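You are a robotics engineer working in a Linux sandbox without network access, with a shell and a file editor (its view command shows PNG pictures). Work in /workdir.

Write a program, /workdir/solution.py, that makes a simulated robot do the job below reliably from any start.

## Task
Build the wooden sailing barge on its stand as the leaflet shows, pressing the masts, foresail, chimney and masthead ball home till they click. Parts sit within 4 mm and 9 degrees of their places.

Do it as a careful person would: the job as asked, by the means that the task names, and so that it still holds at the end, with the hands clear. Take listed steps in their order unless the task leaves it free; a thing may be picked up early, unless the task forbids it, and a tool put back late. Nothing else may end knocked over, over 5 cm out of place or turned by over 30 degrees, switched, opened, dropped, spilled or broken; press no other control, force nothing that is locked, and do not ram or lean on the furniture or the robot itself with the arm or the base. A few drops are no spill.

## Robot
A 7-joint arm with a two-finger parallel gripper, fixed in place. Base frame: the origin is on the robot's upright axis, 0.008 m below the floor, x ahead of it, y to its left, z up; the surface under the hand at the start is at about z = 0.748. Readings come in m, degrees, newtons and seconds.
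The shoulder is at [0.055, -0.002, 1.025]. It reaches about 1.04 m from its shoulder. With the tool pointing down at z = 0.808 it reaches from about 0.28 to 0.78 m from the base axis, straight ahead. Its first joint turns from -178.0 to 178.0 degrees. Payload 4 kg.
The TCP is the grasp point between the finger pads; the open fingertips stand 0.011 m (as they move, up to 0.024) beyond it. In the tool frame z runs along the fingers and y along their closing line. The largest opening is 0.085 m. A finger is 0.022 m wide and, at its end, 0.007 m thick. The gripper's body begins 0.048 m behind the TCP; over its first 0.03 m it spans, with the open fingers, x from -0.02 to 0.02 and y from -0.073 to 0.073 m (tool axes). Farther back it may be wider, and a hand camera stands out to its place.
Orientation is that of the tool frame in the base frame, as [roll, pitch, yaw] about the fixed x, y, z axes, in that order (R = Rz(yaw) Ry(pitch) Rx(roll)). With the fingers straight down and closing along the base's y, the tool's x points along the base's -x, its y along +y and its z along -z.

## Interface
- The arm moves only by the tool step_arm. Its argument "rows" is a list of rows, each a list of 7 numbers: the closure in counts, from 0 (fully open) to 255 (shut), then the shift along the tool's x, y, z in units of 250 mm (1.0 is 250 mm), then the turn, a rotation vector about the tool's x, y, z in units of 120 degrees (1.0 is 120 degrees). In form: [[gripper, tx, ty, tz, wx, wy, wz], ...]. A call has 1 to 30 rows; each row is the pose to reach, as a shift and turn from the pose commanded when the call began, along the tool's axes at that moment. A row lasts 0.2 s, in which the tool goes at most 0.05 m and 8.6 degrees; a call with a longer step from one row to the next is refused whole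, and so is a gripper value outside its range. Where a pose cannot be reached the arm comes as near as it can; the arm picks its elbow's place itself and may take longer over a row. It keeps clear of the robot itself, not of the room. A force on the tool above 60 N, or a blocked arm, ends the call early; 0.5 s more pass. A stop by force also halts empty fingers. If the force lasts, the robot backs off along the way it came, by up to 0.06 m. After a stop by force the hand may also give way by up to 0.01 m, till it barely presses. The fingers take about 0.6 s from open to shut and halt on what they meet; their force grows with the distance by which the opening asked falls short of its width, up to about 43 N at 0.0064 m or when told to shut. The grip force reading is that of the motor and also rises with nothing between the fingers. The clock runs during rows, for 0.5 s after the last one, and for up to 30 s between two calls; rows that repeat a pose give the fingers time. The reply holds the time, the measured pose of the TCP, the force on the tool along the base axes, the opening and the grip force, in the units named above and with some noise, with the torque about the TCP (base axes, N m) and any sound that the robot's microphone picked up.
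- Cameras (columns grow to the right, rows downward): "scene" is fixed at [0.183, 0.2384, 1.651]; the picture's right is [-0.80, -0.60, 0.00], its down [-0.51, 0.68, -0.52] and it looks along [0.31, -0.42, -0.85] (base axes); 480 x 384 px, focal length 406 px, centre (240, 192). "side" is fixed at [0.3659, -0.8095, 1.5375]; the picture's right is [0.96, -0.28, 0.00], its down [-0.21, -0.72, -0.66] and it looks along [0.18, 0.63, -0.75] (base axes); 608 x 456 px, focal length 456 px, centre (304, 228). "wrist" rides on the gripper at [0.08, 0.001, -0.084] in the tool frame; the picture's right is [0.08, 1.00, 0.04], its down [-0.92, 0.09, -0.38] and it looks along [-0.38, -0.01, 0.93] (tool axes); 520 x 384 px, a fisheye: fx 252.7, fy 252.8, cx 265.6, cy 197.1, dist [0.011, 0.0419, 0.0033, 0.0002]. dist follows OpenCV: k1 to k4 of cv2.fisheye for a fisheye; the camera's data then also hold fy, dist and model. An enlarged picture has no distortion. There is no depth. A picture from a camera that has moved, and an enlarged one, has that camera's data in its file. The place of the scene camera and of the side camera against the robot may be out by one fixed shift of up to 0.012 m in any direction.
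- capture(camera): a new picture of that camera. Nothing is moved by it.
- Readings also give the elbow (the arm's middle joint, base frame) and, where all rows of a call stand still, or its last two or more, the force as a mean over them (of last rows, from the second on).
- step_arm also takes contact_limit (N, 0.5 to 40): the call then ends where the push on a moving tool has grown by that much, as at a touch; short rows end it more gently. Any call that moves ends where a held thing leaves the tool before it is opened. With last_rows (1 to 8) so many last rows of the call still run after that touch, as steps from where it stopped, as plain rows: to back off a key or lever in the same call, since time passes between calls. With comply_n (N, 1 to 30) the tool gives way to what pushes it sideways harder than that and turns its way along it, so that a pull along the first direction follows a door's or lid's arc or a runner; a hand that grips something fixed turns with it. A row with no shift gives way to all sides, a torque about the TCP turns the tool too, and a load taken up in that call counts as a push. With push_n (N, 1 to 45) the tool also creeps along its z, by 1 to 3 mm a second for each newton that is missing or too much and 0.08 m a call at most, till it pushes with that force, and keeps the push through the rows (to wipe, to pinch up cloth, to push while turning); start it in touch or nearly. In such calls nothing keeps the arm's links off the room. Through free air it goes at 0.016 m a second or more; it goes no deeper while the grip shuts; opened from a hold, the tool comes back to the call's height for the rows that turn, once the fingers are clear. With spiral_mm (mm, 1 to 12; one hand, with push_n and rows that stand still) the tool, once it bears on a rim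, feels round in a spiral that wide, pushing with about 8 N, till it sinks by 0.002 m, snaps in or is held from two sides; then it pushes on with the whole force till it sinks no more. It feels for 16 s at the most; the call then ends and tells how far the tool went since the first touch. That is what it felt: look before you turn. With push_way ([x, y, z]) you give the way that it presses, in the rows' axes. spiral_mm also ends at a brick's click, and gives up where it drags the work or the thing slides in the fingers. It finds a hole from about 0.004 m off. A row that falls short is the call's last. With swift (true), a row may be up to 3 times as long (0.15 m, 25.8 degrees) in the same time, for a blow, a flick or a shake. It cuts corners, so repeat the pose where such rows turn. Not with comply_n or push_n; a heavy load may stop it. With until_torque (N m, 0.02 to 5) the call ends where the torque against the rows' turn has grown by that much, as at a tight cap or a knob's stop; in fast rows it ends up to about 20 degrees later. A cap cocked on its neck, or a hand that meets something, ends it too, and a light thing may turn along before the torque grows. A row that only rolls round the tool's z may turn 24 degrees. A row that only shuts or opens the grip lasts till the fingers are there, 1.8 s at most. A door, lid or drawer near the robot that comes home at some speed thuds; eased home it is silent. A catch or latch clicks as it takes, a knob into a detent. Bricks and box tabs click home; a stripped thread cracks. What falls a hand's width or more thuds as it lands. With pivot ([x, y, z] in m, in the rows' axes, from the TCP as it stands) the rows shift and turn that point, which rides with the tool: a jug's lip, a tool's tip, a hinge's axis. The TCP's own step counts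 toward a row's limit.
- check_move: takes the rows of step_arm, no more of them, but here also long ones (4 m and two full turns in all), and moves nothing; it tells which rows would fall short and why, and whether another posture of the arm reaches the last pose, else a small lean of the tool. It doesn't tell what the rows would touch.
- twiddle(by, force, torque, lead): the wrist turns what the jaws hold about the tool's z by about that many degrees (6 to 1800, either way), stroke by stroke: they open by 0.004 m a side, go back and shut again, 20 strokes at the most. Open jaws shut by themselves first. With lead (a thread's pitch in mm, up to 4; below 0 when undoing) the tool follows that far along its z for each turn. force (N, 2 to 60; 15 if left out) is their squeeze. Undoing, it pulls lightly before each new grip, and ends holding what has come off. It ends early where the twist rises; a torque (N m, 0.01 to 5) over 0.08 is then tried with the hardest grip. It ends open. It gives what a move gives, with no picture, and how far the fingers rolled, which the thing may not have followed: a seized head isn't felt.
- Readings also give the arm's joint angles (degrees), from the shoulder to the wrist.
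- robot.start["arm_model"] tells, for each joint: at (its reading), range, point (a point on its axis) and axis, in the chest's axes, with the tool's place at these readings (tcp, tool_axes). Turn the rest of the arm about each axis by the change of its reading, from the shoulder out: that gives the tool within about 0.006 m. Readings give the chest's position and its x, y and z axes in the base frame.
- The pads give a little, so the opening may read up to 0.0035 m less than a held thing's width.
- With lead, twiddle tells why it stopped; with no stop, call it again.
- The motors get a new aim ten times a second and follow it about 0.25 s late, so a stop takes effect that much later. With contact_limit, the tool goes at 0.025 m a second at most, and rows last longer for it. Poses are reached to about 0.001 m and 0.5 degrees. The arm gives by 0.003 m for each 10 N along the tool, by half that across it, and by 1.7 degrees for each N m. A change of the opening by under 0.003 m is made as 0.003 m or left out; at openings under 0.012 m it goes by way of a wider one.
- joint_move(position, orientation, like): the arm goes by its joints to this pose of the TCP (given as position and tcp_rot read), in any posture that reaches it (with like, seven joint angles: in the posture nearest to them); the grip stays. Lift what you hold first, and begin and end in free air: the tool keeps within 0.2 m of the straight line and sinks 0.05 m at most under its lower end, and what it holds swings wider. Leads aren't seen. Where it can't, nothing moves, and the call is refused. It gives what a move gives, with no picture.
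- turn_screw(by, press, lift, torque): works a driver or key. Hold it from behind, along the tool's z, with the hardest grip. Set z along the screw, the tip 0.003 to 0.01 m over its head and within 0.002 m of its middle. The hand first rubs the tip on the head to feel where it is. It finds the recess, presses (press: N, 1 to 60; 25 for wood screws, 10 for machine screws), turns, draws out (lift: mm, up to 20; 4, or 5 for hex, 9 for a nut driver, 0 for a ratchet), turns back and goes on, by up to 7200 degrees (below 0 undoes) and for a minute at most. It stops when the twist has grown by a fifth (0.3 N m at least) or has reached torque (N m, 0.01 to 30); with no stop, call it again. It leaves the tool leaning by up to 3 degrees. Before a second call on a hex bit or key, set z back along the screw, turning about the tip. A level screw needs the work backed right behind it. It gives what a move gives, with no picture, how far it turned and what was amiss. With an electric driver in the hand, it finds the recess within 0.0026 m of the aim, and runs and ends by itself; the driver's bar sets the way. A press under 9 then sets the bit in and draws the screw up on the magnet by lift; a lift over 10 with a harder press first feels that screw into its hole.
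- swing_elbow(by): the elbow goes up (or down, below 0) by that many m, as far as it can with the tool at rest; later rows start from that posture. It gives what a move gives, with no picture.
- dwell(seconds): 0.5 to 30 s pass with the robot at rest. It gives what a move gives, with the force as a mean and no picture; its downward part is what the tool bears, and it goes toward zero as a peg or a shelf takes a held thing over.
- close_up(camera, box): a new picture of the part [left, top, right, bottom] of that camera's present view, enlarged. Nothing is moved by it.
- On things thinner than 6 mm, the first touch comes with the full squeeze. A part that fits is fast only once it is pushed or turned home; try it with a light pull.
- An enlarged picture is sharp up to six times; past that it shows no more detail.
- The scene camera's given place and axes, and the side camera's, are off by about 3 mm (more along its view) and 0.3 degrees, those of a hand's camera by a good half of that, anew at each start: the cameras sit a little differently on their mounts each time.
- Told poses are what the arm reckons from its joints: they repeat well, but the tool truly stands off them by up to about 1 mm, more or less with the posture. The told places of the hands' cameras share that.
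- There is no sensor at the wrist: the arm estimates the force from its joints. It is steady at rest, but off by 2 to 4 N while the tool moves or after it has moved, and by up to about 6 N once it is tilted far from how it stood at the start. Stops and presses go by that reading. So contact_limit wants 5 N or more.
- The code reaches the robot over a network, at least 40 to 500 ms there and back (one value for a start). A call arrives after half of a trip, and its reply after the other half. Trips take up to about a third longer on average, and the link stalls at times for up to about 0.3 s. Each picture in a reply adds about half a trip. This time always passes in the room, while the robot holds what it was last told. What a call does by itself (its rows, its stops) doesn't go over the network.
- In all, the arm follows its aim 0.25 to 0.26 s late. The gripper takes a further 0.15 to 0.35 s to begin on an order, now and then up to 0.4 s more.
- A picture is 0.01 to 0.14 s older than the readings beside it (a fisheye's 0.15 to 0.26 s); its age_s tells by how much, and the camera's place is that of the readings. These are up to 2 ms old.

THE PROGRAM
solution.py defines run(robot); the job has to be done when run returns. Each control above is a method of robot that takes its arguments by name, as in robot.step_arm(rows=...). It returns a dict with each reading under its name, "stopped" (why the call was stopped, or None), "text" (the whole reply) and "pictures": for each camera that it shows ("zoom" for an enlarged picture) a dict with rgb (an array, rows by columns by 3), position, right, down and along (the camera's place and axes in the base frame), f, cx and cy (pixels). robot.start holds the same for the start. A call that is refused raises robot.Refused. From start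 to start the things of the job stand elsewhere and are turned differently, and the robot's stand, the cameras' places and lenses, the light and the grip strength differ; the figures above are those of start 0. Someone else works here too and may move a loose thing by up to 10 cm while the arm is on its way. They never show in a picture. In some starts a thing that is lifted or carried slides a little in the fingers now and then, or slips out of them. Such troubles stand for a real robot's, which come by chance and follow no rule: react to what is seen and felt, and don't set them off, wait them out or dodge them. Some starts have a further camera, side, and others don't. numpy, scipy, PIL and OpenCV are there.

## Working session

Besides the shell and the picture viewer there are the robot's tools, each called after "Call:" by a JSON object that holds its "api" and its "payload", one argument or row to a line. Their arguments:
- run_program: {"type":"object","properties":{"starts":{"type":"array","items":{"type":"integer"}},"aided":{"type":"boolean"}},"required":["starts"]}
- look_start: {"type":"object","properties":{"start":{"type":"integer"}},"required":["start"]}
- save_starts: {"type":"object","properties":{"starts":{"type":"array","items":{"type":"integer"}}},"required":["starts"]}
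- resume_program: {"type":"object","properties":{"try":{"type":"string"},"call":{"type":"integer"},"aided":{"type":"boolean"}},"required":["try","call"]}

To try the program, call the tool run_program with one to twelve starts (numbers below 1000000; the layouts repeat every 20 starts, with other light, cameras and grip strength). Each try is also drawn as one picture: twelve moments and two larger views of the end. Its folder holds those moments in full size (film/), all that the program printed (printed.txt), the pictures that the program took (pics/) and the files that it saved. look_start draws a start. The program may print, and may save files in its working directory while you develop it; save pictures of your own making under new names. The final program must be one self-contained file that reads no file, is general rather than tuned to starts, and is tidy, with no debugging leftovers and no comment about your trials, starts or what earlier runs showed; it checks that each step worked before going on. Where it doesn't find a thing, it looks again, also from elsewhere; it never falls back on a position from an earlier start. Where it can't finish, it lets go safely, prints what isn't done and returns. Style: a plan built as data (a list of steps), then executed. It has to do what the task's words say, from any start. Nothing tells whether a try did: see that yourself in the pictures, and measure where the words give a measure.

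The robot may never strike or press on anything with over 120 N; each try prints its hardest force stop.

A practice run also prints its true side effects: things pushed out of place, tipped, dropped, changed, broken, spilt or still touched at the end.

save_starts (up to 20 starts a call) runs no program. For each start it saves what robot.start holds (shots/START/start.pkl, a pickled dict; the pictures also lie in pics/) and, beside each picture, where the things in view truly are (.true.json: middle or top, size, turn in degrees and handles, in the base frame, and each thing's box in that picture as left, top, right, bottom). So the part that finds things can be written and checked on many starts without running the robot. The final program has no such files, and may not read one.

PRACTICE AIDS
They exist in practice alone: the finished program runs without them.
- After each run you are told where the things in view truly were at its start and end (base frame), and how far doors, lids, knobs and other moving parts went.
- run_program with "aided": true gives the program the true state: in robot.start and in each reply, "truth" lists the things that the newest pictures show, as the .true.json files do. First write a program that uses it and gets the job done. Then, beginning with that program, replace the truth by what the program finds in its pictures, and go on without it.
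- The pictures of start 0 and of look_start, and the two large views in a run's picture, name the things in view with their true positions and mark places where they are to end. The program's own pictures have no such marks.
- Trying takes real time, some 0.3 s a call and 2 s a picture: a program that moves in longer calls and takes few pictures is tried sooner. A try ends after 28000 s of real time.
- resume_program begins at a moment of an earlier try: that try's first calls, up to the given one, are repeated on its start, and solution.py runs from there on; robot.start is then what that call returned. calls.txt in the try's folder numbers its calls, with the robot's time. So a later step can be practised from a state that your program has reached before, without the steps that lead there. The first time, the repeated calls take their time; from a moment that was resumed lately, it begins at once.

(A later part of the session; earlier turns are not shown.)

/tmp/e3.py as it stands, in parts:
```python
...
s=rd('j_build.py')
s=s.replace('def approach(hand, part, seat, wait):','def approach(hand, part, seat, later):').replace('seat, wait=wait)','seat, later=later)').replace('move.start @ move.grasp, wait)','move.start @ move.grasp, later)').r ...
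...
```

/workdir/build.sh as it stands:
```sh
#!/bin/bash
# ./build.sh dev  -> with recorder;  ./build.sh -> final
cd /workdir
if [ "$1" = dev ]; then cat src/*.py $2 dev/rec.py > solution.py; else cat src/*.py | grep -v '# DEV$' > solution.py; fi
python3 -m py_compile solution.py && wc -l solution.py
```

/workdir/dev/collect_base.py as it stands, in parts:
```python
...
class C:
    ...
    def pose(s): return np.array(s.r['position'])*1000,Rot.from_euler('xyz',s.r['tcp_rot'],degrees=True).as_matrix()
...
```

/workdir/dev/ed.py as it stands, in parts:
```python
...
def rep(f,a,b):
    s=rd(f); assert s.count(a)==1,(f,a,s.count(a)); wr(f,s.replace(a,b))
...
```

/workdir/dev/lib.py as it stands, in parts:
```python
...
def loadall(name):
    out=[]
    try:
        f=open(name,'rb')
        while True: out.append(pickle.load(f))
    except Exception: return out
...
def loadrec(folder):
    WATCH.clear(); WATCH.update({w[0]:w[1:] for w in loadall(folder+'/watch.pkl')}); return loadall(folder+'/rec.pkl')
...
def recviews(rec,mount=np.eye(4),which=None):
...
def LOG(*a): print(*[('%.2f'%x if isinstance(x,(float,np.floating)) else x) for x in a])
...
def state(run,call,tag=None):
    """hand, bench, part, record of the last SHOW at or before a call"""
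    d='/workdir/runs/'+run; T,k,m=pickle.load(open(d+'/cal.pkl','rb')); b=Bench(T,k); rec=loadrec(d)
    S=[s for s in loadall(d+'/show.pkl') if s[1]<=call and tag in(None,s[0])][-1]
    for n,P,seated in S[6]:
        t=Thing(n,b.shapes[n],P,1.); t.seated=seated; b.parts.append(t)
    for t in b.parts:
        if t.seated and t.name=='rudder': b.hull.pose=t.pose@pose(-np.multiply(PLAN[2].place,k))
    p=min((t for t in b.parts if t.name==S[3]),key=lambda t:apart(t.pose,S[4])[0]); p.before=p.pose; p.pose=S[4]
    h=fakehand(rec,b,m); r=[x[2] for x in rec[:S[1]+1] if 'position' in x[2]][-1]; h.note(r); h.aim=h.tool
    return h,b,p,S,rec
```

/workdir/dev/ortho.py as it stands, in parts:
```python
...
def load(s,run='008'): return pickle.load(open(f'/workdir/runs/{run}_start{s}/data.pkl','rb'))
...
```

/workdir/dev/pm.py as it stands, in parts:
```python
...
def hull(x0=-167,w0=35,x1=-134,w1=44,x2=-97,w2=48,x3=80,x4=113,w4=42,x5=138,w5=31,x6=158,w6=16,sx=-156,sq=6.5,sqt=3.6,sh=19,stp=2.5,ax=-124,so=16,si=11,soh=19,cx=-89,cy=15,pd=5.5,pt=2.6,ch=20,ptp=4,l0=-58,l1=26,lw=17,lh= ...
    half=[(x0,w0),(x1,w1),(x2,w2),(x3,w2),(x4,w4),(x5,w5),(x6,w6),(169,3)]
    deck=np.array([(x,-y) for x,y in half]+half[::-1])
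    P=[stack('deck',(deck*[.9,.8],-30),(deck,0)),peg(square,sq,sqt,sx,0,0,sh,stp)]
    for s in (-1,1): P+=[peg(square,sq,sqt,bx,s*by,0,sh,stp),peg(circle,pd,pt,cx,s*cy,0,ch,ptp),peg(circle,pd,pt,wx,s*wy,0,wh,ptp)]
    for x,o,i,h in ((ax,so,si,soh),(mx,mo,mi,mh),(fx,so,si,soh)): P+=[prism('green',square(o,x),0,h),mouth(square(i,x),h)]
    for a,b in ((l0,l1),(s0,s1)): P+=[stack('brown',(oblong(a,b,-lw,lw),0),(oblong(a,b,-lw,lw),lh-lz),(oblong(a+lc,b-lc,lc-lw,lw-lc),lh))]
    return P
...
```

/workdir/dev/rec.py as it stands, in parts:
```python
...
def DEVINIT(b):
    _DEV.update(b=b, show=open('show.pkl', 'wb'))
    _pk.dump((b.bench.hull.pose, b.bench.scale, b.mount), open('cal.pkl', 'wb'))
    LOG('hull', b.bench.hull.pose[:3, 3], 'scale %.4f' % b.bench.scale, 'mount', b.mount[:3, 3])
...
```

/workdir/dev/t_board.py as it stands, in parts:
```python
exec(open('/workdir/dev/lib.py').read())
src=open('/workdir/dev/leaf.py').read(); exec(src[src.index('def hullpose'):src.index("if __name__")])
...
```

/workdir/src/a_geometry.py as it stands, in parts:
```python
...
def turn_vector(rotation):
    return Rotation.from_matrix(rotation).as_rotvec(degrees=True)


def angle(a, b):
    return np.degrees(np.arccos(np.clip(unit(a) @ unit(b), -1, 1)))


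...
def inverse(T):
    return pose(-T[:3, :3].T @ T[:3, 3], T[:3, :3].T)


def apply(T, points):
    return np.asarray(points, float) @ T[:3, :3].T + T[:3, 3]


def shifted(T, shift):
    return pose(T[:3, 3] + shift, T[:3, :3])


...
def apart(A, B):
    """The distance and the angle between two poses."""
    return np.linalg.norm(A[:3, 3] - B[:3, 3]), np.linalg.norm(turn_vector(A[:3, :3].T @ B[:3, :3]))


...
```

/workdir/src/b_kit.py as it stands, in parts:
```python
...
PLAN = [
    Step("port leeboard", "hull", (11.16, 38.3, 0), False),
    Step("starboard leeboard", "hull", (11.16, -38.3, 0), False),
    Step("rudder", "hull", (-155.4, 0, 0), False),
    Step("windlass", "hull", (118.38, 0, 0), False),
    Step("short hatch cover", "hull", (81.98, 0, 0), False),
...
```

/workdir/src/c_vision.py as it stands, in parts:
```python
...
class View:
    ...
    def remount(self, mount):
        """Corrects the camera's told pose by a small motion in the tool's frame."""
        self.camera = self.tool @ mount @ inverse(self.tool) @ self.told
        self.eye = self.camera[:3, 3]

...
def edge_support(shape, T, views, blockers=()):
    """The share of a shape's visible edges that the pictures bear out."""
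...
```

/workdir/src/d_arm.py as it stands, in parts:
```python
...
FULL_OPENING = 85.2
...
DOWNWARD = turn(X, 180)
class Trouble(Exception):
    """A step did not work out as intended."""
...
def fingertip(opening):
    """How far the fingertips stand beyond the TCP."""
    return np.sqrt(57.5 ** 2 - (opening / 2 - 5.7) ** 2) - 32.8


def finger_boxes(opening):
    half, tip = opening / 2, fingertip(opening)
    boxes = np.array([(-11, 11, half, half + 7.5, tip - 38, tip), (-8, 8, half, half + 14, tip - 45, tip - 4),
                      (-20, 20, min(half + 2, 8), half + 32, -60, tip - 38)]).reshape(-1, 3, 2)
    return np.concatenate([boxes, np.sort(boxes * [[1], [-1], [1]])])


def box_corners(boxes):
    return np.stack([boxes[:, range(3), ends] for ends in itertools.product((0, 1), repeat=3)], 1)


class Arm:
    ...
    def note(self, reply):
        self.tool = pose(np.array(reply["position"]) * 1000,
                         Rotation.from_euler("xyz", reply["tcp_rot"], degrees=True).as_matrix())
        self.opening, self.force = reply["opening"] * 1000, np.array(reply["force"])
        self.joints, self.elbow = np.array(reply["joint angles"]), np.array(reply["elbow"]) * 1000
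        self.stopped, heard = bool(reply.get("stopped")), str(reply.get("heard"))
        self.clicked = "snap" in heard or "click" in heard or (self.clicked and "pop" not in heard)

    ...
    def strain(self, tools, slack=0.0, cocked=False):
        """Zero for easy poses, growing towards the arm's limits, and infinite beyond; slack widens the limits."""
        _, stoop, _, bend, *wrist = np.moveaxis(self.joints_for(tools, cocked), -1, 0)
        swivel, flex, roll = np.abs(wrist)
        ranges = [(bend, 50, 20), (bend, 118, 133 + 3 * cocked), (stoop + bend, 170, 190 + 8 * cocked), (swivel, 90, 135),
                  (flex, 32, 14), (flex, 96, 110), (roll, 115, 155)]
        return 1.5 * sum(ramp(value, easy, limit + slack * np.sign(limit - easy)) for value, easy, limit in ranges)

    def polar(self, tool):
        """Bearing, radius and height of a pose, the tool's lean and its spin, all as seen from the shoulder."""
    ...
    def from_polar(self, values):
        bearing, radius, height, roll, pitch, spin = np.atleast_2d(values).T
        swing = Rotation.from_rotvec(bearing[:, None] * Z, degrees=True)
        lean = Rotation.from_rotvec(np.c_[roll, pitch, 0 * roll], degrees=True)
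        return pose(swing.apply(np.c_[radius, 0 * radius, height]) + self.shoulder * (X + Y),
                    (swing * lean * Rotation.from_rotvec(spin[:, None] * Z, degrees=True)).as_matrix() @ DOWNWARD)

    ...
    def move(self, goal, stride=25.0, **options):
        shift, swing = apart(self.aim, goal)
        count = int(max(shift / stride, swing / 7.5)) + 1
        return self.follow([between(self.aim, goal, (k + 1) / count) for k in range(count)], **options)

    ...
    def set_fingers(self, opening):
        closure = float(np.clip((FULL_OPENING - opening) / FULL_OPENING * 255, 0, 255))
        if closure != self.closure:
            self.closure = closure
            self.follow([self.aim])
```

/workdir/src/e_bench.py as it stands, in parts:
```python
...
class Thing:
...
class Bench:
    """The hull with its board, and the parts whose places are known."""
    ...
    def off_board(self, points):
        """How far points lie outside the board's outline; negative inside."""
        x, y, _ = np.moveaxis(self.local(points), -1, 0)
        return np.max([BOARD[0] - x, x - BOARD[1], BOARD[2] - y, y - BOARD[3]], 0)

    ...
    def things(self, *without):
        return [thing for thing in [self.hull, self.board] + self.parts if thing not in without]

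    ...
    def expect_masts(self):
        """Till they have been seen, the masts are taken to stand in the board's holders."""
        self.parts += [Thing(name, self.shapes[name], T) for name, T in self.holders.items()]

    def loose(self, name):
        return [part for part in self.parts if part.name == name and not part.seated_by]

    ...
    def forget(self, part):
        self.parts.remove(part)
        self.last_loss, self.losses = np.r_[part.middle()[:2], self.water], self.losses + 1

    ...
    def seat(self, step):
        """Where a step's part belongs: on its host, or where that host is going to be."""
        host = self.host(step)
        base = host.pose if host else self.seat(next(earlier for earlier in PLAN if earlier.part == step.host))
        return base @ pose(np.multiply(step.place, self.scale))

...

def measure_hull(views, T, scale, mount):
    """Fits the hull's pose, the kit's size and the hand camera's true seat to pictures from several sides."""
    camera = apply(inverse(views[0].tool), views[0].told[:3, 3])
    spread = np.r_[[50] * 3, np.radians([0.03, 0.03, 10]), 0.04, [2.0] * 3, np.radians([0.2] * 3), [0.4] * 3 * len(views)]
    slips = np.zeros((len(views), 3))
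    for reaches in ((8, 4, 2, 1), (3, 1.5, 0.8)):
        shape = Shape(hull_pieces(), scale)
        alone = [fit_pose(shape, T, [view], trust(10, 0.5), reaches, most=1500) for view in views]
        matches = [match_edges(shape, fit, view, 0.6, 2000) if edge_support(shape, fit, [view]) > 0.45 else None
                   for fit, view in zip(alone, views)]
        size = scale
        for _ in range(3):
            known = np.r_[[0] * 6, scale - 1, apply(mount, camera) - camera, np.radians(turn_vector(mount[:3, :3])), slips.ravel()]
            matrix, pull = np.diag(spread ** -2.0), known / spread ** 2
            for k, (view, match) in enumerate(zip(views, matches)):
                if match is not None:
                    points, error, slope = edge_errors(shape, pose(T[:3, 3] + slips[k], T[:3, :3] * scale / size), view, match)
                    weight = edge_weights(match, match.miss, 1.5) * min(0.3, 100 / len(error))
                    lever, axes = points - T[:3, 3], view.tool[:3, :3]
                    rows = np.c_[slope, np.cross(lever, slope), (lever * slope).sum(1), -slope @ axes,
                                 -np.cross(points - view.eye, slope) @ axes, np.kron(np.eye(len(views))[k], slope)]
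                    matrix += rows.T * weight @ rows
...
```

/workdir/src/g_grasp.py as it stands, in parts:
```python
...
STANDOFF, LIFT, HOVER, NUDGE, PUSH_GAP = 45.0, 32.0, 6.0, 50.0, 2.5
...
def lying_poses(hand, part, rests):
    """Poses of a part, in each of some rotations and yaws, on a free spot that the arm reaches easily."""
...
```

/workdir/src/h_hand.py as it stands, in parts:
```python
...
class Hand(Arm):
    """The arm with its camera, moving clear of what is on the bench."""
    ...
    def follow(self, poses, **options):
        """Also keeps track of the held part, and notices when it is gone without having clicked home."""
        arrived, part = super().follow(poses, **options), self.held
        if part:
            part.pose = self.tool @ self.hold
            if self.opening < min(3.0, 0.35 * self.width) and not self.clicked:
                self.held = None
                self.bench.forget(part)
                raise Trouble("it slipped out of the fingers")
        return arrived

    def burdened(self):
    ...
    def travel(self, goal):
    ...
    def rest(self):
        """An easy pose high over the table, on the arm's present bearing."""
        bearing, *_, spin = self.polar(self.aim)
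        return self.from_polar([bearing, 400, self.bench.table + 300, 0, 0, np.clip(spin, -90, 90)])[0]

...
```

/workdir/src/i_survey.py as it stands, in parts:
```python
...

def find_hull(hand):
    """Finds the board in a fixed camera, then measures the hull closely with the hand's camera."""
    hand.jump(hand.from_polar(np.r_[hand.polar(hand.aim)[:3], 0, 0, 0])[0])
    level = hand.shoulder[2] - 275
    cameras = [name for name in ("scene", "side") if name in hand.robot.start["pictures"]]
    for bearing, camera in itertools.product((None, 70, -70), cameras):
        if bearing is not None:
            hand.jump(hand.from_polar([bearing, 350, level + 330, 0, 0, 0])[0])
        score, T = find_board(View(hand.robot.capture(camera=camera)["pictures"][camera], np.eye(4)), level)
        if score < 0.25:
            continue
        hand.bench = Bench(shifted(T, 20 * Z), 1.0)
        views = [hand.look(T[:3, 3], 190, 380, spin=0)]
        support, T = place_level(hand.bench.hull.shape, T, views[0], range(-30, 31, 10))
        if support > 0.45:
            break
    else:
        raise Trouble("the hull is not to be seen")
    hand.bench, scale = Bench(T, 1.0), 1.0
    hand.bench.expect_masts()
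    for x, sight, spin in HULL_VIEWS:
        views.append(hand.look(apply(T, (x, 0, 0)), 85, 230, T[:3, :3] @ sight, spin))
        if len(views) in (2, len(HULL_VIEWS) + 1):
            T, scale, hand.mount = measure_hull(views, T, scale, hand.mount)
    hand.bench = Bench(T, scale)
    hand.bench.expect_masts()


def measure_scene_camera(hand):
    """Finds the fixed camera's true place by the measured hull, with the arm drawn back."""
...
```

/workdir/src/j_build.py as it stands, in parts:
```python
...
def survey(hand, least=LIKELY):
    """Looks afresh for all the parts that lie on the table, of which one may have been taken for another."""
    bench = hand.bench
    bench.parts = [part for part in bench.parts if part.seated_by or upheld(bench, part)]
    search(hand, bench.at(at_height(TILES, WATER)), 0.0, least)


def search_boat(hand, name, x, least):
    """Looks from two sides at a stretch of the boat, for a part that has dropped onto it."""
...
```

```bash
cd /workdir && cat > /tmp/touch.py <<'E'


def run(robot):
    hand = Hand(robot)
    find_hull(hand); measure_scene_camera(hand); DEVINIT(hand); survey(hand)
    bench = hand.bench
    part = bench.loose("barrel")[0]
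    spot = apply(lying_poses(hand, part, [np.eye(3)])[0], (0, 0, 0))
    out = []
    for place in (apply(bench.hull.pose, np.multiply((-30, 0, 6.9), bench.scale)), spot):
        hand.set_fingers(0)
        tool = hand.from_polar(np.r_[hand.polar(pose(place + fingertip(0) * Z, DOWNWARD))[:3], 0, 0, 0])[0]
        hand.travel(shifted(tool, 12 * Z))
        for k in range(2):
            hand.move(shifted(tool, -8 * Z), 1.5, contact_limit=6)
            low = apply(hand.tool, box_corners(finger_boxes(0)))[..., 2].min()
            out.append('%.2f(%.0fN,%d)' % (low - place[2], hand.force[2], hand.stopped))
            hand.move(shifted(tool, 10 * Z))
        out.append('strain %.1f |' % hand.strain(tool))
    hand.travel(hand.rest())
    print(*out, 'on board', bench.off_board(spot) < 0, 'water %.1f scale %.4f' % (bench.water, bench.scale))
E
./build.sh dev /tmp/touch.py
```

```text
2513 solution.py
```

Call:
{"api": "run_program", "payload": {
  "starts": [245,205,215,216,218,219,228,234],
  "aided": true
}}

```text
start 245: the program ran to its end; ended at 209 s after 86 calls; force stops 0; side effects: none; picture: runs/064_start245/film.png
truly, at the start (base frame, m): rudder middle [0.57, 0.086, 0.77], turned 114.0 degrees; leeboard middle [0.494, 0.097, 0.753], turned 43.0 degrees; leeboard middle [0.656, -0.365, 0.757], turned 29.0 degrees; deck cabin middle [0.533, 0.251, 0.76], turned 0.0 degrees; long hatch cover middle [0.393, -0.182, 0.754], turned 83.0 degrees; toy barrel middle [0.63, -0.005, 0.76], turned 50.0 degrees; toy barrel middle [0.494, -0.065, 0.751], turned 98.0 degrees; toy barrel middle [0.456, -0.122, 0.751], turned 122.0 degrees; toy barrel middle [0.531, -0.36, 0.751], turned -9.0 degrees; short hatch cover middle [0.541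, -0.182, 0.762], turned 15.0 degrees; lifebuoy middle [0.6, -0.211, 0.754], turned -155.0 degrees; windlass middle [0.584, -0.462, 0.75], turned -113.0 degrees; topsail middle [0.696, 0.134, 0.762], turned 40.0 degrees; stove chimney middle [0.475, 0.196, 0.747], turned 0.0 degrees; small mast middle [0.764, 0.183, 0.799], turned -84.0 degrees; main mast middle [0.82, -0.325, 0.832], turned -84.0 degrees
truly, at the end (base frame, m): rudder middle [0.57, 0.086, 0.77], turned 114.0 degrees; leeboard middle [0.494, 0.097, 0.753], turned 43.0 degrees; leeboard middle [0.656, -0.365, 0.757], turned 29.0 degrees; deck cabin middle [0.533, 0.251, 0.76], turned 0.0 degrees; long hatch cover middle [0.393, -0.182, 0.754], turned 83.0 degrees; toy barrel middle [0.63, -0.005, 0.76], turned 50.0 degrees; toy barrel middle [0.494, -0.065, 0.751], turned 98.0 degrees; toy barrel middle [0.456, -0.122, 0.751], turned 122.0 degrees; toy barrel middle [0.531, -0.36, 0.751], turned -9.0 degrees; short hatch cover middle [0.541, -0.182, 0.762], turned 15.0 degrees; lifebuoy middle [0.6, -0.211, 0.754], turned -155.0 degrees; windlass middle [0.584, -0.462, 0.75], turned -113.0 degrees; topsail middle [0.696, 0.134, 0.762], turned 40.0 degrees; stove chimney middle [0.475, 0.196, 0.747], turned 0.0 degrees; small mast middle [0.764, 0.183, 0.799], turned -84.0 degrees; main mast middle [0.82, -0.325, 0.832], turned -84.0 degrees
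-2.58(1N,1) -2.48(1N,1) strain 0.0 | -2.77(-1N,1) -2.65(-1N,1) strain 0.0 | on board False water 751.2 scale 0.9756
calls 86 real 324 cpu 79

start 205: the program ran to its end; ended at 143 s after 73 calls; force stops 0; side effects: none; picture: runs/064_start205/film.png
truly, at the start (base frame, m): rudder middle [0.57, 0.086, 0.77], turned 114.0 degrees; leeboard middle [0.484, 0.1, 0.753], turned 37.0 degrees; leeboard middle [0.648, -0.363, 0.757], turned 26.0 degrees; deck cabin middle [0.533, 0.251, 0.76], turned 0.0 degrees; long hatch cover middle [0.393, -0.182, 0.754], turned 83.0 degrees; toy barrel middle [0.63, -0.005, 0.76], turned 50.0 degrees; toy barrel middle [0.494, -0.065, 0.751], turned 98.0 degrees; toy barrel middle [0.456, -0.122, 0.751], turned 122.0 degrees; toy barrel middle [0.531, -0.36, 0.751], turned -9.0 degrees; short hatch cover middle [0.541, -0.182, 0.762], turned 15.0 degrees; lifebuoy middle [0.6, -0.211, 0.754], turned -155.0 degrees; windlass middle [0.584, -0.462, 0.75], turned -113.0 degrees; topsail middle [0.696, 0.134, 0.762], turned 40.0 degrees; stove chimney middle [0.48, 0.193, 0.747], turned 0.0 degrees; small mast middle [0.764, 0.183, 0.799], turned -84.0 degrees; main mast middle [0.82, -0.325, 0.832], turned -84.0 degrees
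truly, at the end (base frame, m): rudder middle [0.57, 0.086, 0.77], turned 114.0 degrees; leeboard middle [0.484, 0.1, 0.753], turned 37.0 degrees; leeboard middle [0.648, -0.363, 0.757], turned 26.0 degrees; deck cabin middle [0.533, 0.251, 0.76], turned 0.0 degrees; long hatch cover middle [0.393, -0.182, 0.754], turned 83.0 degrees; toy barrel middle [0.63, -0.005, 0.76], turned 50.0 degrees; toy barrel middle [0.494, -0.065, 0.751], turned 98.0 degrees; toy barrel middle [0.456, -0.122, 0.751], turned 122.0 degrees; toy barrel middle [0.531, -0.36, 0.751], turned -9.0 degrees; short hatch cover middle [0.541, -0.182, 0.762], turned 15.0 degrees; lifebuoy middle [0.6, -0.211, 0.754], turned -155.0 degrees; windlass middle [0.584, -0.462, 0.75], turned -113.0 degrees; topsail middle [0.696, 0.134, 0.762], turned 40.0 degrees; stove chimney middle [0.48, 0.193, 0.747], turned 0.0 degrees; small mast middle [0.764, 0.183, 0.799], turned -84.0 degrees; main mast middle [0.82, -0.325, 0.832], turned -84.0 degrees
1.34(3N,1) 1.41(3N,1) strain 0.0 | 1.60(2N,1) 1.50(3N,1) strain 0.0 | on board True water 747.0 scale 0.9868
calls 73 real 236 cpu 40

start 215: the program ran to its end; ended at 123 s after 66 calls; force stops 0; side effects: none; picture: runs/064_start215/film.png
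truly, at the start (base frame, m): rudder middle [0.473, 0.149, 0.774], turned 145.0 degrees; leeboard middle [0.517, 0.278, 0.761], turned -142.0 degrees; leeboard middle [0.544, -0.299, 0.761], turned -103.0 degrees; deck cabin middle [0.381, 0.217, 0.759], turned -90.0 degrees; long hatch cover middle [0.331, -0.114, 0.758], turned -121.0 degrees; toy barrel middle [0.419, 0.08, 0.755], turned 148.0 degrees; toy barrel middle [0.404, -0.121, 0.755], turned 33.0 degrees; toy barrel middle [0.422, -0.048, 0.755], turned 21.0 degrees; toy barrel middle [0.461, -0.107, 0.764], turned -117.0 degrees; short hatch cover middle [0.399, 0.01, 0.758], turned 40.0 degrees; lifebuoy middle [0.517, -0.176, 0.758], turned -112.0 degrees; windlass middle [0.421, -0.323, 0.758], turned -61.0 degrees; topsail middle [0.706, 0.159, 0.766], turned -46.0 degrees; stove chimney middle [0.544, 0.163, 0.76], turned 155.0 degrees; small mast middle [0.745, 0.208, 0.803], turned -93.0 degrees; main mast middle [0.719, -0.307, 0.837], turned -93.0 degrees
truly, at the end (base frame, m): rudder middle [0.473, 0.149, 0.774], turned 145.0 degrees; leeboard middle [0.517, 0.278, 0.761], turned -142.0 degrees; leeboard middle [0.544, -0.299, 0.761], turned -103.0 degrees; deck cabin middle [0.381, 0.217, 0.759], turned -90.0 degrees; long hatch cover middle [0.331, -0.114, 0.758], turned -121.0 degrees; toy barrel middle [0.419, 0.08, 0.755], turned 148.0 degrees; toy barrel middle [0.404, -0.121, 0.755], turned 33.0 degrees; toy barrel middle [0.422, -0.048, 0.755], turned 21.0 degrees; toy barrel middle [0.461, -0.107, 0.764], turned -117.0 degrees; short hatch cover middle [0.399, 0.01, 0.758], turned 40.0 degrees; lifebuoy middle [0.517, -0.176, 0.758], turned -112.0 degrees; windlass middle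 [0.421, -0.324, 0.758], turned -60.0 degrees; topsail middle [0.706, 0.159, 0.766], turned -46.0 degrees; stove chimney middle [0.544, 0.163, 0.76], turned 155.0 degrees; small mast middle [0.745, 0.208, 0.803], turned -93.0 degrees; main mast middle [0.719, -0.307, 0.837], turned -93.0 degrees
-0.41(1N,1) -0.12(1N,1) strain 0.0 | 0.01(0N,1) 0.11(1N,1) strain 0.0 | on board True water 751.3 scale 0.9903
calls 66 real 196 cpu 31

start 216: the program ran to its end; ended at 159 s after 74 calls; force stops 0; side effects: none; picture: runs/064_start216/film.png
truly, at the start (base frame, m): rudder middle [0.396, 0.21, 0.751], turned -8.0 degrees; leeboard middle [0.439, 0.104, 0.739], turned 106.0 degrees; leeboard middle [0.541, -0.395, 0.735], turned 18.0 degrees; deck cabin middle [0.501, 0.132, 0.754], turned -104.0 degrees; long hatch cover middle [0.442, -0.129, 0.749], turned -159.0 degrees; toy barrel middle [0.589, -0.06, 0.75], turned -67.0 degrees; toy barrel middle [0.514, -0.236, 0.75], turned 174.0 degrees; toy barrel middle [0.522, -0.044, 0.75], turned 107.0 degrees; toy barrel middle [0.376, -0.023, 0.741], turned -150.0 degrees; short hatch cover middle [0.441, -0.228, 0.744], turned -145.0 degrees; lifebuoy middle [0.502, -0.279, 0.744], turned -127.0 degrees; windlass middle [0.569, -0.325, 0.748], turned 31.0 degrees; topsail middle [0.624, 0.197, 0.752], turned 178.0 degrees; stove chimney middle [0.507, 0.227, 0.746], turned -132.0 degrees; small mast middle [0.718, 0.237, 0.788], turned -85.0 degrees; main mast middle [0.761, -0.267, 0.821], turned -85.0 degrees
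truly, at the end (base frame, m): rudder middle [0.396, 0.21, 0.751], turned -8.0 degrees; leeboard middle [0.439, 0.104, 0.739], turned 106.0 degrees; leeboard middle [0.541, -0.395, 0.735], turned 18.0 degrees; deck cabin middle [0.501, 0.132, 0.754], turned -104.0 degrees; long hatch cover middle [0.441, -0.129, 0.749], turned -159.0 degrees; toy barrel middle [0.589, -0.06, 0.75], turned -67.0 degrees; toy barrel middle [0.514, -0.236, 0.75], turned 174.0 degrees; toy barrel middle [0.522, -0.044, 0.75], turned 107.0 degrees; toy barrel middle [0.376, -0.023, 0.741], turned -150.0 degrees; short hatch cover middle [0.441, -0.228, 0.744], turned -145.0 degrees; lifebuoy middle [0.502, -0.279, 0.744], turned -127.0 degrees; windlass middle [0.569, -0.325, 0.748], turned 31.0 degrees; topsail middle [0.624, 0.197, 0.752], turned 178.0 degrees; stove chimney middle [0.507, 0.227, 0.746], turned -132.0 degrees; small mast middle [0.718, 0.237, 0.788], turned -85.0 degrees; main mast middle [0.761, -0.267, 0.821], turned -85.0 degrees
-2.33(0N,1) -2.39(-1N,1) strain 0.0 | -2.44(1N,1) -2.54(-0N,1) strain 0.0 | on board True water 739.8 scale 0.9672
calls 74 real 280 cpu 60

start 218: the program ran to its end; ended at 223 s after 86 calls; force stops 0; side effects: none; picture: runs/064_start218/film.png
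truly, at the start (base frame, m): rudder middle [0.438, 0.209, 0.772], turned -10.0 degrees; leeboard middle [0.515, 0.314, 0.766], turned 178.0 degrees; leeboard middle [0.642, -0.272, 0.768], turned 85.0 degrees; deck cabin middle [0.605, 0.165, 0.775], turned -49.0 degrees; long hatch cover middle [0.434, -0.18, 0.764], turned 35.0 degrees; toy barrel middle [0.597, -0.043, 0.77], turned 109.0 degrees; toy barrel middle [0.601, 0.094, 0.77], turned 61.0 degrees; toy barrel middle [0.584, -0.34, 0.77], turned -17.0 degrees; toy barrel middle [0.462, -0.046, 0.762], turned -24.0 degrees; short hatch cover middle [0.392, 0.104, 0.764], turned 77.0 degrees; lifebuoy middle [0.604, -0.194, 0.764], turned -132.0 degrees; windlass middle [0.542, 0.073, 0.768], turned 56.0 degrees; topsail middle [0.685, 0.27, 0.773], turned -159.0 degrees; stove chimney middle [0.492, 0.264, 0.765], turned -118.0 degrees; small mast middle [0.777, 0.28, 0.811], turned -89.0 degrees; main mast middle [0.787, -0.261, 0.847], turned -89.0 degrees
truly, at the end (base frame, m): rudder middle [0.438, 0.209, 0.772], turned -10.0 degrees; leeboard middle [0.515, 0.314, 0.766], turned 178.0 degrees; leeboard middle [0.642, -0.272, 0.768], turned 85.0 degrees; deck cabin middle [0.605, 0.165, 0.775], turned -49.0 degrees; long hatch cover middle [0.434, -0.18, 0.764], turned 35.0 degrees; toy barrel middle [0.597, -0.043, 0.77], turned 109.0 degrees; toy barrel middle [0.601, 0.094, 0.77], turned 61.0 degrees; toy barrel middle [0.584, -0.34, 0.77], turned -17.0 degrees; toy barrel middle [0.462, -0.046, 0.762], turned -24.0 degrees; short hatch cover middle [0.392, 0.104, 0.764], turned 77.0 degrees; lifebuoy middle [0.604, -0.194, 0.764], turned -132.0 degrees; windlass middle [0.542, 0.073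, 0.768], turned 56.0 degrees; topsail middle [0.685, 0.27, 0.773], turned -159.0 degrees; stove chimney middle [0.492, 0.264, 0.765], turned -118.0 degrees; small mast middle [0.777, 0.28, 0.811], turned -89.0 degrees; main mast middle [0.787, -0.261, 0.847], turned -89.0 degrees
-1.02(2N,1) -0.74(1N,1) strain 0.0 | -0.99(2N,1) -1.20(1N,1) strain 0.0 | on board True water 759.3 scale 1.0371
calls 86 real 338 cpu 73

start 219: the program ran to its end; ended at 140 s after 71 calls; force stops 0; side effects: none; picture: runs/064_start219/film.png
truly, at the start (base frame, m): rudder middle [0.452, 0.095, 0.752], turned -7.0 degrees; leeboard middle [0.446, 0.263, 0.744], turned 154.0 degrees; leeboard middle [0.498, -0.259, 0.738], turned 23.0 degrees; deck cabin middle [0.578, 0.259, 0.754], turned -71.0 degrees; long hatch cover middle [0.484, -0.158, 0.749], turned -40.0 degrees; toy barrel middle [0.464, -0.05, 0.742], turned 171.0 degrees; toy barrel middle [0.505, 0.064, 0.75], turned 2.0 degrees; toy barrel middle [0.533, -0.365, 0.742], turned -28.0 degrees; toy barrel middle [0.548, 0.016, 0.75], turned -6.0 degrees; short hatch cover middle [0.408, 0.003, 0.744], turned -119.0 degrees; lifebuoy middle [0.645, -0.297, 0.744], turned 70.0 degrees; windlass middle [0.611, -0.39, 0.74], turned -140.0 degrees; topsail middle [0.802, 0.113, 0.752], turned -144.0 degrees; stove chimney middle [0.544, 0.318, 0.738], turned -41.0 degrees; small mast middle [0.752, 0.242, 0.788], turned -84.0 degrees; main mast middle [0.806, -0.262, 0.822], turned -84.0 degrees
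truly, at the end (base frame, m): rudder middle [0.452, 0.095, 0.752], turned -7.0 degrees; leeboard middle [0.446, 0.263, 0.744], turned 154.0 degrees; leeboard middle [0.498, -0.259, 0.738], turned 23.0 degrees; deck cabin middle [0.578, 0.259, 0.754], turned -71.0 degrees; long hatch cover middle [0.484, -0.158, 0.749], turned -40.0 degrees; toy barrel middle [0.464, -0.05, 0.742], turned 171.0 degrees; toy barrel middle [0.505, 0.064, 0.75], turned 2.0 degrees; toy barrel middle [0.533, -0.365, 0.742], turned -28.0 degrees; toy barrel middle [0.548, 0.016, 0.75], turned -6.0 degrees; short hatch cover middle [0.408, 0.003, 0.744], turned -119.0 degrees; lifebuoy middle [0.645, -0.297, 0.744], turned 70.0 degrees; windlass middle [0.611, -0.39, 0.74], turned -140.0 degrees; topsail middle [0.802, 0.113, 0.752], turned -144.0 degrees; stove chimney middle [0.544, 0.318, 0.738], turned -41.0 degrees; small mast middle [0.752, 0.242, 0.788], turned -84.0 degrees; main mast middle [0.806, -0.262, 0.822], turned -84.0 degrees
-0.20(2N,1) 0.02(1N,1) strain 0.0 | 0.27(1N,1) 0.27(2N,1) strain 0.0 | on board True water 737.9 scale 0.9759
calls 71 real 181 cpu 24

start 228: the program ran to its end; ended at 191 s after 88 calls; force stops 0; side effects: none; picture: runs/064_start228/film.png
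truly, at the start (base frame, m): rudder middle [0.671, 0.081, 0.763], turned -59.0 degrees; leeboard middle [0.471, 0.098, 0.741], turned 7.0 degrees; leeboard middle [0.585, -0.486, 0.751], turned -152.0 degrees; deck cabin middle [0.695, 0.158, 0.757], turned -131.0 degrees; long hatch cover middle [0.558, -0.066, 0.756], turned 161.0 degrees; toy barrel middle [0.535, -0.22, 0.753], turned 38.0 degrees; toy barrel middle [0.48, -0.222, 0.744], turned -179.0 degrees; toy barrel middle [0.567, -0.136, 0.753], turned 107.0 degrees; toy barrel middle [0.509, -0.158, 0.741], turned -85.0 degrees; short hatch cover middle [0.42, -0.42, 0.746], turned 96.0 degrees; lifebuoy middle [0.647, -0.371, 0.746], turned 45.0 degrees; windlass middle [0.439, -0.325, 0.742], turned -54.0 degrees; topsail middle [0.755, 0.115, 0.755], turned -1.0 degrees; stove chimney middle [0.577, 0.191, 0.748], turned 60.0 degrees; small mast middle [0.837, 0.132, 0.793], turned -94.0 degrees; main mast middle [0.799, -0.402, 0.828], turned -94.0 degrees
truly, at the end (base frame, m): rudder middle [0.671, 0.081, 0.763], turned -59.0 degrees; leeboard middle [0.471, 0.098, 0.741], turned 7.0 degrees; leeboard middle [0.585, -0.486, 0.751], turned -152.0 degrees; deck cabin middle [0.695, 0.158, 0.757], turned -131.0 degrees; long hatch cover middle [0.558, -0.066, 0.756], turned 161.0 degrees; toy barrel middle [0.535, -0.22, 0.753], turned 38.0 degrees; toy barrel middle [0.481, -0.219, 0.744], turned -178.0 degrees; toy barrel middle [0.567, -0.136, 0.753], turned 107.0 degrees; toy barrel middle [0.509, -0.158, 0.741], turned -85.0 degrees; short hatch cover middle [0.42, -0.42, 0.746], turned 96.0 degrees; lifebuoy middle [0.647, -0.371, 0.746], turned 45.0 degrees; windlass middle [0.439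, -0.325, 0.742], turned -54.0 degrees; topsail middle [0.755, 0.115, 0.755], turned -1.0 degrees; stove chimney middle [0.577, 0.191, 0.748], turned 60.0 degrees; small mast middle [0.837, 0.132, 0.793], turned -94.0 degrees; main mast middle [0.799, -0.402, 0.828], turned -94.0 degrees
-0.39(1N,1) -0.39(1N,1) strain 0.3 | 0.13(-1N,1) 0.03(-0N,1) strain 0.0 | on board False water 740.7 scale 1.0287
calls 88 real 277 cpu 55

start 234: the program ran to its end; ended at 169 s after 71 calls; force stops 0; side effects: none; picture: runs/064_start234/film.png
truly, at the start (base frame, m): rudder middle [0.512, 0.156, 0.766], turned 92.0 degrees; leeboard middle [0.495, 0.045, 0.749], turned 117.0 degrees; leeboard middle [0.477, -0.122, 0.749], turned -70.0 degrees; deck cabin middle [0.587, 0.043, 0.769], turned 172.0 degrees; long hatch cover middle [0.427, -0.285, 0.758], turned -91.0 degrees; toy barrel middle [0.598, -0.202, 0.764], turned -80.0 degrees; toy barrel middle [0.561, -0.115, 0.764], turned -135.0 degrees; toy barrel middle [0.528, -0.291, 0.764], turned -148.0 degrees; toy barrel middle [0.543, -0.165, 0.764], turned 163.0 degrees; short hatch cover middle [0.462, -0.388, 0.758], turned 77.0 degrees; lifebuoy middle [0.65, -0.393, 0.758], turned -7.0 degrees; windlass middle [0.529, -0.454, 0.753], turned -84.0 degrees; topsail middle [0.734, 0.151, 0.767], turned -132.0 degrees; stove chimney middle [0.629, 0.148, 0.76], turned 11.0 degrees; small mast middle [0.841, 0.153, 0.805], turned -95.0 degrees; main mast middle [0.797, -0.38, 0.84], turned -95.0 degrees
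truly, at the end (base frame, m): rudder middle [0.512, 0.156, 0.766], turned 92.0 degrees; leeboard middle [0.495, 0.045, 0.749], turned 117.0 degrees; leeboard middle [0.477, -0.122, 0.749], turned -70.0 degrees; deck cabin middle [0.587, 0.043, 0.769], turned 172.0 degrees; long hatch cover middle [0.427, -0.285, 0.758], turned -91.0 degrees; toy barrel middle [0.598, -0.202, 0.764], turned -80.0 degrees; toy barrel middle [0.561, -0.115, 0.764], turned -135.0 degrees; toy barrel middle [0.528, -0.291, 0.764], turned -148.0 degrees; toy barrel middle [0.543, -0.165, 0.764], turned 163.0 degrees; short hatch cover middle [0.462, -0.388, 0.758], turned 77.0 degrees; lifebuoy middle [0.65, -0.393, 0.758], turned -7.0 degrees; windlass middle [0.529, -0.454, 0.753], turned -84.0 degrees; topsail middle [0.734, 0.151, 0.767], turned -132.0 degrees; stove chimney middle [0.629, 0.148, 0.76], turned 11.0 degrees; small mast middle [0.841, 0.153, 0.805], turned -95.0 degrees; main mast middle [0.797, -0.38, 0.84], turned -95.0 degrees
Traceback (most recent call last):
  File "solution.py", line 2511, in run
    try: _run(rec)
         ~~~~^^^^^
  File "solution.py", line 2445, in run
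    hand.travel(shifted(tool, 12 * Z))
    ~~~~~~~~~~~^^^^^^^^^^^^^^^^^^^^^^^
  File "solution.py", line 1574, in travel
    raise Trouble("there is no clear way for the arm")
<run_path>.Trouble: there is no clear way for the arm

calls 71 real 276 cpu 70
```

```bash
cd /workdir && grep -l 'def measure_hull' src/*.py && python3 - <<'E'
exec(open('/workdir/dev/ed.py').read())
rep('e_bench.py','''def measure_hull(views, T, scale, mount):
    """Fits the hull's pose, the kit's size and the hand camera's true seat to pictures from several sides."""
    camera = apply(inverse(views[0].tool), views[0].told[:3, 3])
    spread = np.r_[[50] * 3, np.radians''','''def measure_hull(views, T, scale, mount, play=50.0):
    """Fits the hull's pose, the kit's size and the hand camera's true seat to pictures; the height has that much play."""
    camera, height = apply(inverse(views[0].tool), views[0].told[:3, 3]), T[2, 3]
    spread = np.r_[50, 50, play, np.radians''')
rep('e_bench.py','''            known = np.r_[[0] * 6, scale - 1, apply(mount, camera) - camera, np.radians(turn_vector(mount[:3, :3])), slips.ravel()]
''','''            known = np.r_[0, 0, T[2, 3] - height, 0, 0, 0, scale - 1,
                          apply(mount, camera) - camera, np.radians(turn_vector(mount[:3, :3])), slips.ravel()]
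''')
E
cat > /tmp/hz2.py <<'E'
exec(open('/workdir/dev/lib.py').read())
from multiprocessing import Pool
DZ={245:-2.53,205:1.38,215:-.26,216:-2.36,218:-.88,219:-.09,228:-.39}
def f(s):
    d='/workdir/runs/064_start%d'%s; T,k,m=pickle.load(open(d+'/cal.pkl','rb')); rec=loadrec(d)
    V=recviews(rec,m); ns=[n for n in V if rec[n][1]['camera']=='wrist']; views=[V[n] for n in ns[:7]]
    tr=things(rec[0][2]['truth']); o='%d'%s
    T2,k2,m2=measure_hull(views,shifted(T,DZ[s]*Z),k,m,0.05)
    cam=apply(inverse(views[0].tool), views[0].told[:3, 3])
    for T,k,m in ((T,k,m),(T2,k2,m2)):
        b=Bench(T,k); c=[np.array([x for x in tr if x['name']==n][0]['centre'])*1000 for n in('main mast','small mast')]
        mine=[apply(b.holders[n],(b.shapes[n].corners.min(0)+b.shapes[n].corners.max(0))/2) for n in('main mast','small mast')]
        for v in views: v.remount(m)
        o+='\n  z %.2f k %.4f cam %s rot %s | masts %s %s | support %s'%(T[2,3],k,apply(m,cam)-cam,turn_vector(m[:3,:3]),mine[0]-c[0],mine[1]-c[1],np.array([edge_support(b.hull.shape,T,[v]) for v in views]))
    return o
with Pool(4) as p: print('\n'.join(p.map(f,DZ)))
E
python3 /tmp/hz2.py
```

```text
src/e_bench.py
245
  z 799.60 k 0.9756 cam [-1.14 -0.5  -0.39] rot [ 0.14 -0.04 -0.17] | masts [-0.38 -0.31  3.11] [-1.78 -1.29  2.23] | support [0.63 0.87 0.84 0.32 0.7  0.9  0.71]
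  z 797.08 k 0.9843 cam [-1.12 -0.26  0.6 ] rot [ 0.16 -0.03 -0.14] | masts [ 0.87 -2.35  0.9 ] [-0.88  1.21 -0.26] | support [0.6  0.75 0.77 0.2  0.85 0.89 0.78]
205
  z 795.91 k 0.9868 cam [ 0.9  -1.12 -0.42] rot [-0.17 -0.06 -0.04] | masts [ 2.26 -4.78  0.  ] [ 3.15  0.39 -1.32] | support [0.77 0.85 0.79 0.68 0.88 0.87 0.85]
  z 797.28 k 0.9826 cam [ 0.83 -1.19 -0.85] rot [-0.17 -0.06 -0.07] | masts [ 1.56 -3.84  1.32] [ 2.52 -0.86  0.07] | support [0.75 0.88 0.82 0.21 0.85 0.85 0.85]
215
  z 800.46 k 0.9903 cam [-0.28 -1.04 -0.29] rot [ 0.02 -0.11  0.1 ] | masts [ 0.55 -2.57 -0.19] [ 0.48 -0.29 -1.2 ] | support [0.72 0.9  0.89 0.74 0.73 0.89 0.86]
  z 800.20 k 0.9907 cam [-0.32 -1.   -0.27] rot [ 0.04 -0.07  0.12] | masts [ 0.56 -2.61 -0.51] [ 0.68 -0.15 -1.35] | support [0.73 0.91 0.87 0.86 0.86 0.89 0.86]
216
  z 787.76 k 0.9672 cam [-0.8   0.41 -0.71] rot [ 0.11 -0.03 -0.12] | masts [-1.18 -2.    2.3 ] [-1.32 -2.05  0.89] | support [0.59 0.63 0.62 0.25 0.39 0.94 0.59]
  z 785.41 k 0.9748 cam [-0.75  0.52 -0.14] rot [ 0.11 -0.02 -0.04] | masts [-0.25 -3.78  0.22] [ 0.04  0.24 -1.48] | support [0.52 0.74 0.75 0.23 0.82 0.93 0.41]
218
  z 810.69 k 1.0371 cam [-0.9  -1.66  0.68] rot [0.17 0.07 0.05] | masts [-0.22 -0.9   1.26] [-1.01  0.46  1.61] | support [0.77 0.87 0.88 0.79 0.85 0.94 0.81]
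  z 809.82 k 1.0402 cam [-0.89 -1.6   0.87] rot [0.17 0.08 0.07] | masts [ 0.18 -1.62  0.42] [-0.48  1.35  0.81] | support [0.75 0.86 0.89 0.42 0.82 0.95 0.85]
219
  z 786.32 k 0.9759 cam [-0.93 -0.77  1.82] rot [-0.14 -0.03 -0.16] | masts [ 0.83 -3.04  0.1 ] [-0.19  0.36 -0.32] | support [0.72 0.85 0.87 0.43 0.83 0.85 0.77]
  z 786.23 k 0.9762 cam [-0.92 -0.78  1.84] rot [-0.14 -0.04 -0.17] | masts [ 0.92 -3.08  0.1 ] [-0.2   0.46 -0.48] | support [0.72 0.85 0.86 0.48 0.83 0.85 0.78]
228
  z 791.72 k 1.0287 cam [-0.53 -1.83 -1.63] rot [-0.1   0.15 -0.01] | masts [ 0.51 -2.14  1.1 ] [0.34 0.58 0.59] | support [0.8  0.87 0.9  0.9  0.83 0.97 0.86]
  z 791.33 k 1.0300 cam [-0.54 -1.79 -1.53] rot [-0.09  0.16  0.  ] | masts [ 0.64 -2.46  0.75] [0.62 0.91 0.25] | support [0.81 0.87 0.9  0.9  0.86 0.95 0.84]
```

```bash
cd /workdir && grep -c 'play=50' src/e_bench.py; grep -c feel_height src/i_survey.py; python3 - <<'E'
exec(open('/workdir/dev/ed.py').read())
rep('i_survey.py','''

def find_hull(hand):
    """Finds the board in a fixed camera, then measures the hull closely with the hand's camera."""
''','''HATCH_TOP = (-25, 0, 6.9)


def feel_height(hand, point):
    """By how much the shut fingertips find a level surface higher than the point where it was seen; zero if in doubt."""
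    def lowest(tool):
        return apply(tool, box_corners(finger_boxes(0)))[..., 2].min() - point[2]

    place = hand.polar(pose(point, DOWNWARD))[:3]
    tools = hand.from_polar([(*place, 0, pitch, 0) for pitch in range(-45, 1, 5)]) @ pose(-fingertip(0) * Z)
    tool = tools[(hand.strain(pose(3 * HOVER * Z) @ tools) + angle(tools[:, :3, 2], -Z) / 15).argmin()]
    tool, rises = shifted(tool, -lowest(tool) * Z), []
    hand.set_fingers(0)
    hand.travel(shifted(tool, 3 * HOVER * Z))
    for _ in range(3):
        hand.move(shifted(tool, -8 * Z), 1.5, contact_limit=6)
        rises.append(lowest(hand.tool))
        hand.move(shifted(tool, 2 * HOVER * Z))
    hand.travel(hand.rest())
    hand.set_fingers(FULL_OPENING)
    LOG('felt', np.array(rises), 'lean', angle(tool[:3, 2], -Z))  # DEV
    return np.median([rise for rise in rises if abs(rise) < 5.5] or [0.0])


def find_hull(hand):
    """Finds the board in a fixed camera, then measures the hull closely with the hand's camera and by touch."""
''')
rep('i_survey.py','''    hand.bench = Bench(T, scale)
    hand.bench.expect_masts()
''','''    rise = feel_height(hand, apply(T, np.multiply(HATCH_TOP, scale)))
    T, scale, hand.mount = measure_hull(views, shifted(T, rise * Z), scale, hand.mount, 0.05)
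    hand.bench = Bench(T, scale)
    hand.bench.expect_masts()
''')
rep('h_hand.py','''                self.bench.forget(part)
                raise Trouble("it slipped''','''                self.bench.forget(part)
                if "push_n" in options:
                    self.move(shifted(self.aim, 3 * HOVER * Z))
                raise Trouble("it slipped''')
E
sed -n 1,10p src/i_survey.py; sed -n '/^def agreement/,/^def [a-z_]*(.*XX/p' src/*.py | head -32; sed -n '/^def colour_support/,/^def /p' src/*.py; sed -n '/^def leaned/,/^def /p' src/*.py
cat > /tmp/mk.py <<'E'
exec(open('/workdir/dev/lib.py').read())
import base64,zlib,textwrap
d='/workdir/runs/060_start245'; T,k,m=pickle.load(open(d+'/cal.pkl','rb'))
S=[s for s in loadall(d+'/show.pkl') if s[1]<=413][-1]
st=pickle.load(open('/workdir/shots/245/start.pkl','rb')); st['pictures']={k_:dict(v,rgb=np.zeros_like(v['rgb'])) for k_,v in st['pictures'].items()}
H=[P for n,P,s in S[6] if n=='rudder'][0]@pose(-np.multiply(PLAN[2].place,k))
blob=base64.b64encode(zlib.compress(pickle.dumps((st,T,H,k,m,[p for p in S[6] if p[0]!='chimney']))))
open('/tmp/extra.py','w').write('''

def run(robot):
    import pickle,zlib,base64
    st,B,H,k,m,parts=pickle.loads(zlib.decompress(base64.b64decode(%r)))
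    now=robot.start; robot.start=st; hand=Hand(robot); hand.note(now); hand.aim=hand.tool; hand.closure=255.
    hand.mount=m; bench=hand.bench=Bench(B,k); bench.hull.pose=H
    for n,P,seated in parts:
        bench.parts.append(Thing(n,bench.shapes[n],P,1.))
        if seated: bench.parts[-1].seated_by=min((s for s in PLAN if s.part==n),key=lambda s:apart(bench.seat(s),P)[0])
    DEVINIT(hand)
    search_boat(hand,'chimney',-110,0.56)
'''%blob)
E
python3 /tmp/mk.py && ./build.sh dev /tmp/extra.py
```

```text
1
0
# ---------------------------------------------------------------- finding the hull

# Place along the hull, line of sight in the hull's axes, and spin of the hand.
HULL_VIEWS = [(90, (0.6, 0.3, -1), 90), (-90, (-0.3, 0.3, -1), 90), (0, (0, 0.8, -1), 0), (30, (0, 0, -1), 0),
              (-90, (-0.6, 0.3, -1), -90), (90, (0.3, 0.3, -1), -90)]
HATCH_TOP = (-25, 0, 6.9)


def feel_height(hand, point):
    """By how much the shut fingertips find a level surface higher than the point where it was seen; zero if in doubt."""
def agreement(shape, T, views, blockers=()):
    return edge_support(shape, T, views, blockers) * min(1.0, 0.3 + colour_support(shape, T, views, blockers))


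def buried(shape, T, blockers):
    """The share of a shape's top and sides that would lie within other things."""
    inner = apply(T, (shape.skin - 2 * shape.normals)[shape.normals @ T[2, :3] > -0.5][::5])
    return sum(other.contains(apply(inverse(at), inner)).mean() for other, at in blockers)


def alike(name, T):
    """All the poses in which a part looks the same as in this one; for a round part, the first has its y level."""
    if KIT[name].turns == ROUND and abs(T[2, 2]) < 0.9:
        T = T @ pose(rotation=turn(Z, np.degrees(np.arctan2(T[2, 1], T[2, 0]))))
    return np.array([T @ pose(rotation=turn(Z, 360 * k / KIT[name].turns)) for k in range(KIT[name].turns)])


@functools.lru_cache(maxsize=None)
def balanced_corners(name):
    """A part's corners as seen from its centre of mass."""
    shape = Shape(KIT[name].pieces)
    grid = shape.middle + np.stack(np.meshgrid(*[np.linspace(-0.5, 0.5, 30)] * 3), -1).reshape(-1, 3) * np.ptp(shape.corners, 0)
    return shape.corners - (grid[shape.contains(grid)].mean(0) if shape.walls else shape.middle)


def topples_to(name, up):
    """Which direction of a part ends upwards, when it is let go on a level top with the given one upwards."""
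    corners = balanced_corners(name)
    for _ in range(400):
        foot = corners[(corners @ up).argmin()]
        up = unit(up + 0.015 * unit(foot - foot @ up * up))
    return up
def colour_support(shape, T, views, blockers=()):
    """The share of a shape's visible skin that has the right colour in the pictures."""
    found = [np.zeros(1)]
    for view in views:
        eye = apply(inverse(T), view.eye)
        index = np.flatnonzero((unit(eye - shape.skin) * shape.normals).sum(1) > 0.4)
        index = index[::len(index) // 150 + 1]
        index = index[~shape.hides(shape.skin[index], eye) & in_sight(apply(T, shape.skin[index]), view, blockers)]
        rgb = view.pick(view.smooth, view.project(apply(T, shape.skin[index])))
        found += [likeness(rgb[shape.colours[index] == colour], colour) for colour in set(shape.colours[index])]
    return float(np.concatenate(found).mean())


def agreement(shape, T, views, blockers=()):
def leaned(charts, shape, T):
    """The tilted pose near a rough one that suits some pictures best."""
    tilts = Rotation.from_rotvec(list(itertools.product(range(-18, 19, 9), range(-18, 19, 9), (-5, 0, 5))), degrees=True)
    middle, rises = apply(T, shape.middle), (0,) if len(charts) == 1 else (-5, 0, 5)
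    shifts = np.concatenate([level_shifts(9, 1.5) + rise * Z for rise in rises])
    return foremost([best_shift(charts, shape, turned_about(T, middle, tilt), shifts) for tilt in tilts.as_matrix()])[0][1]


def showing(views, shape, T):
2531 solution.py
```

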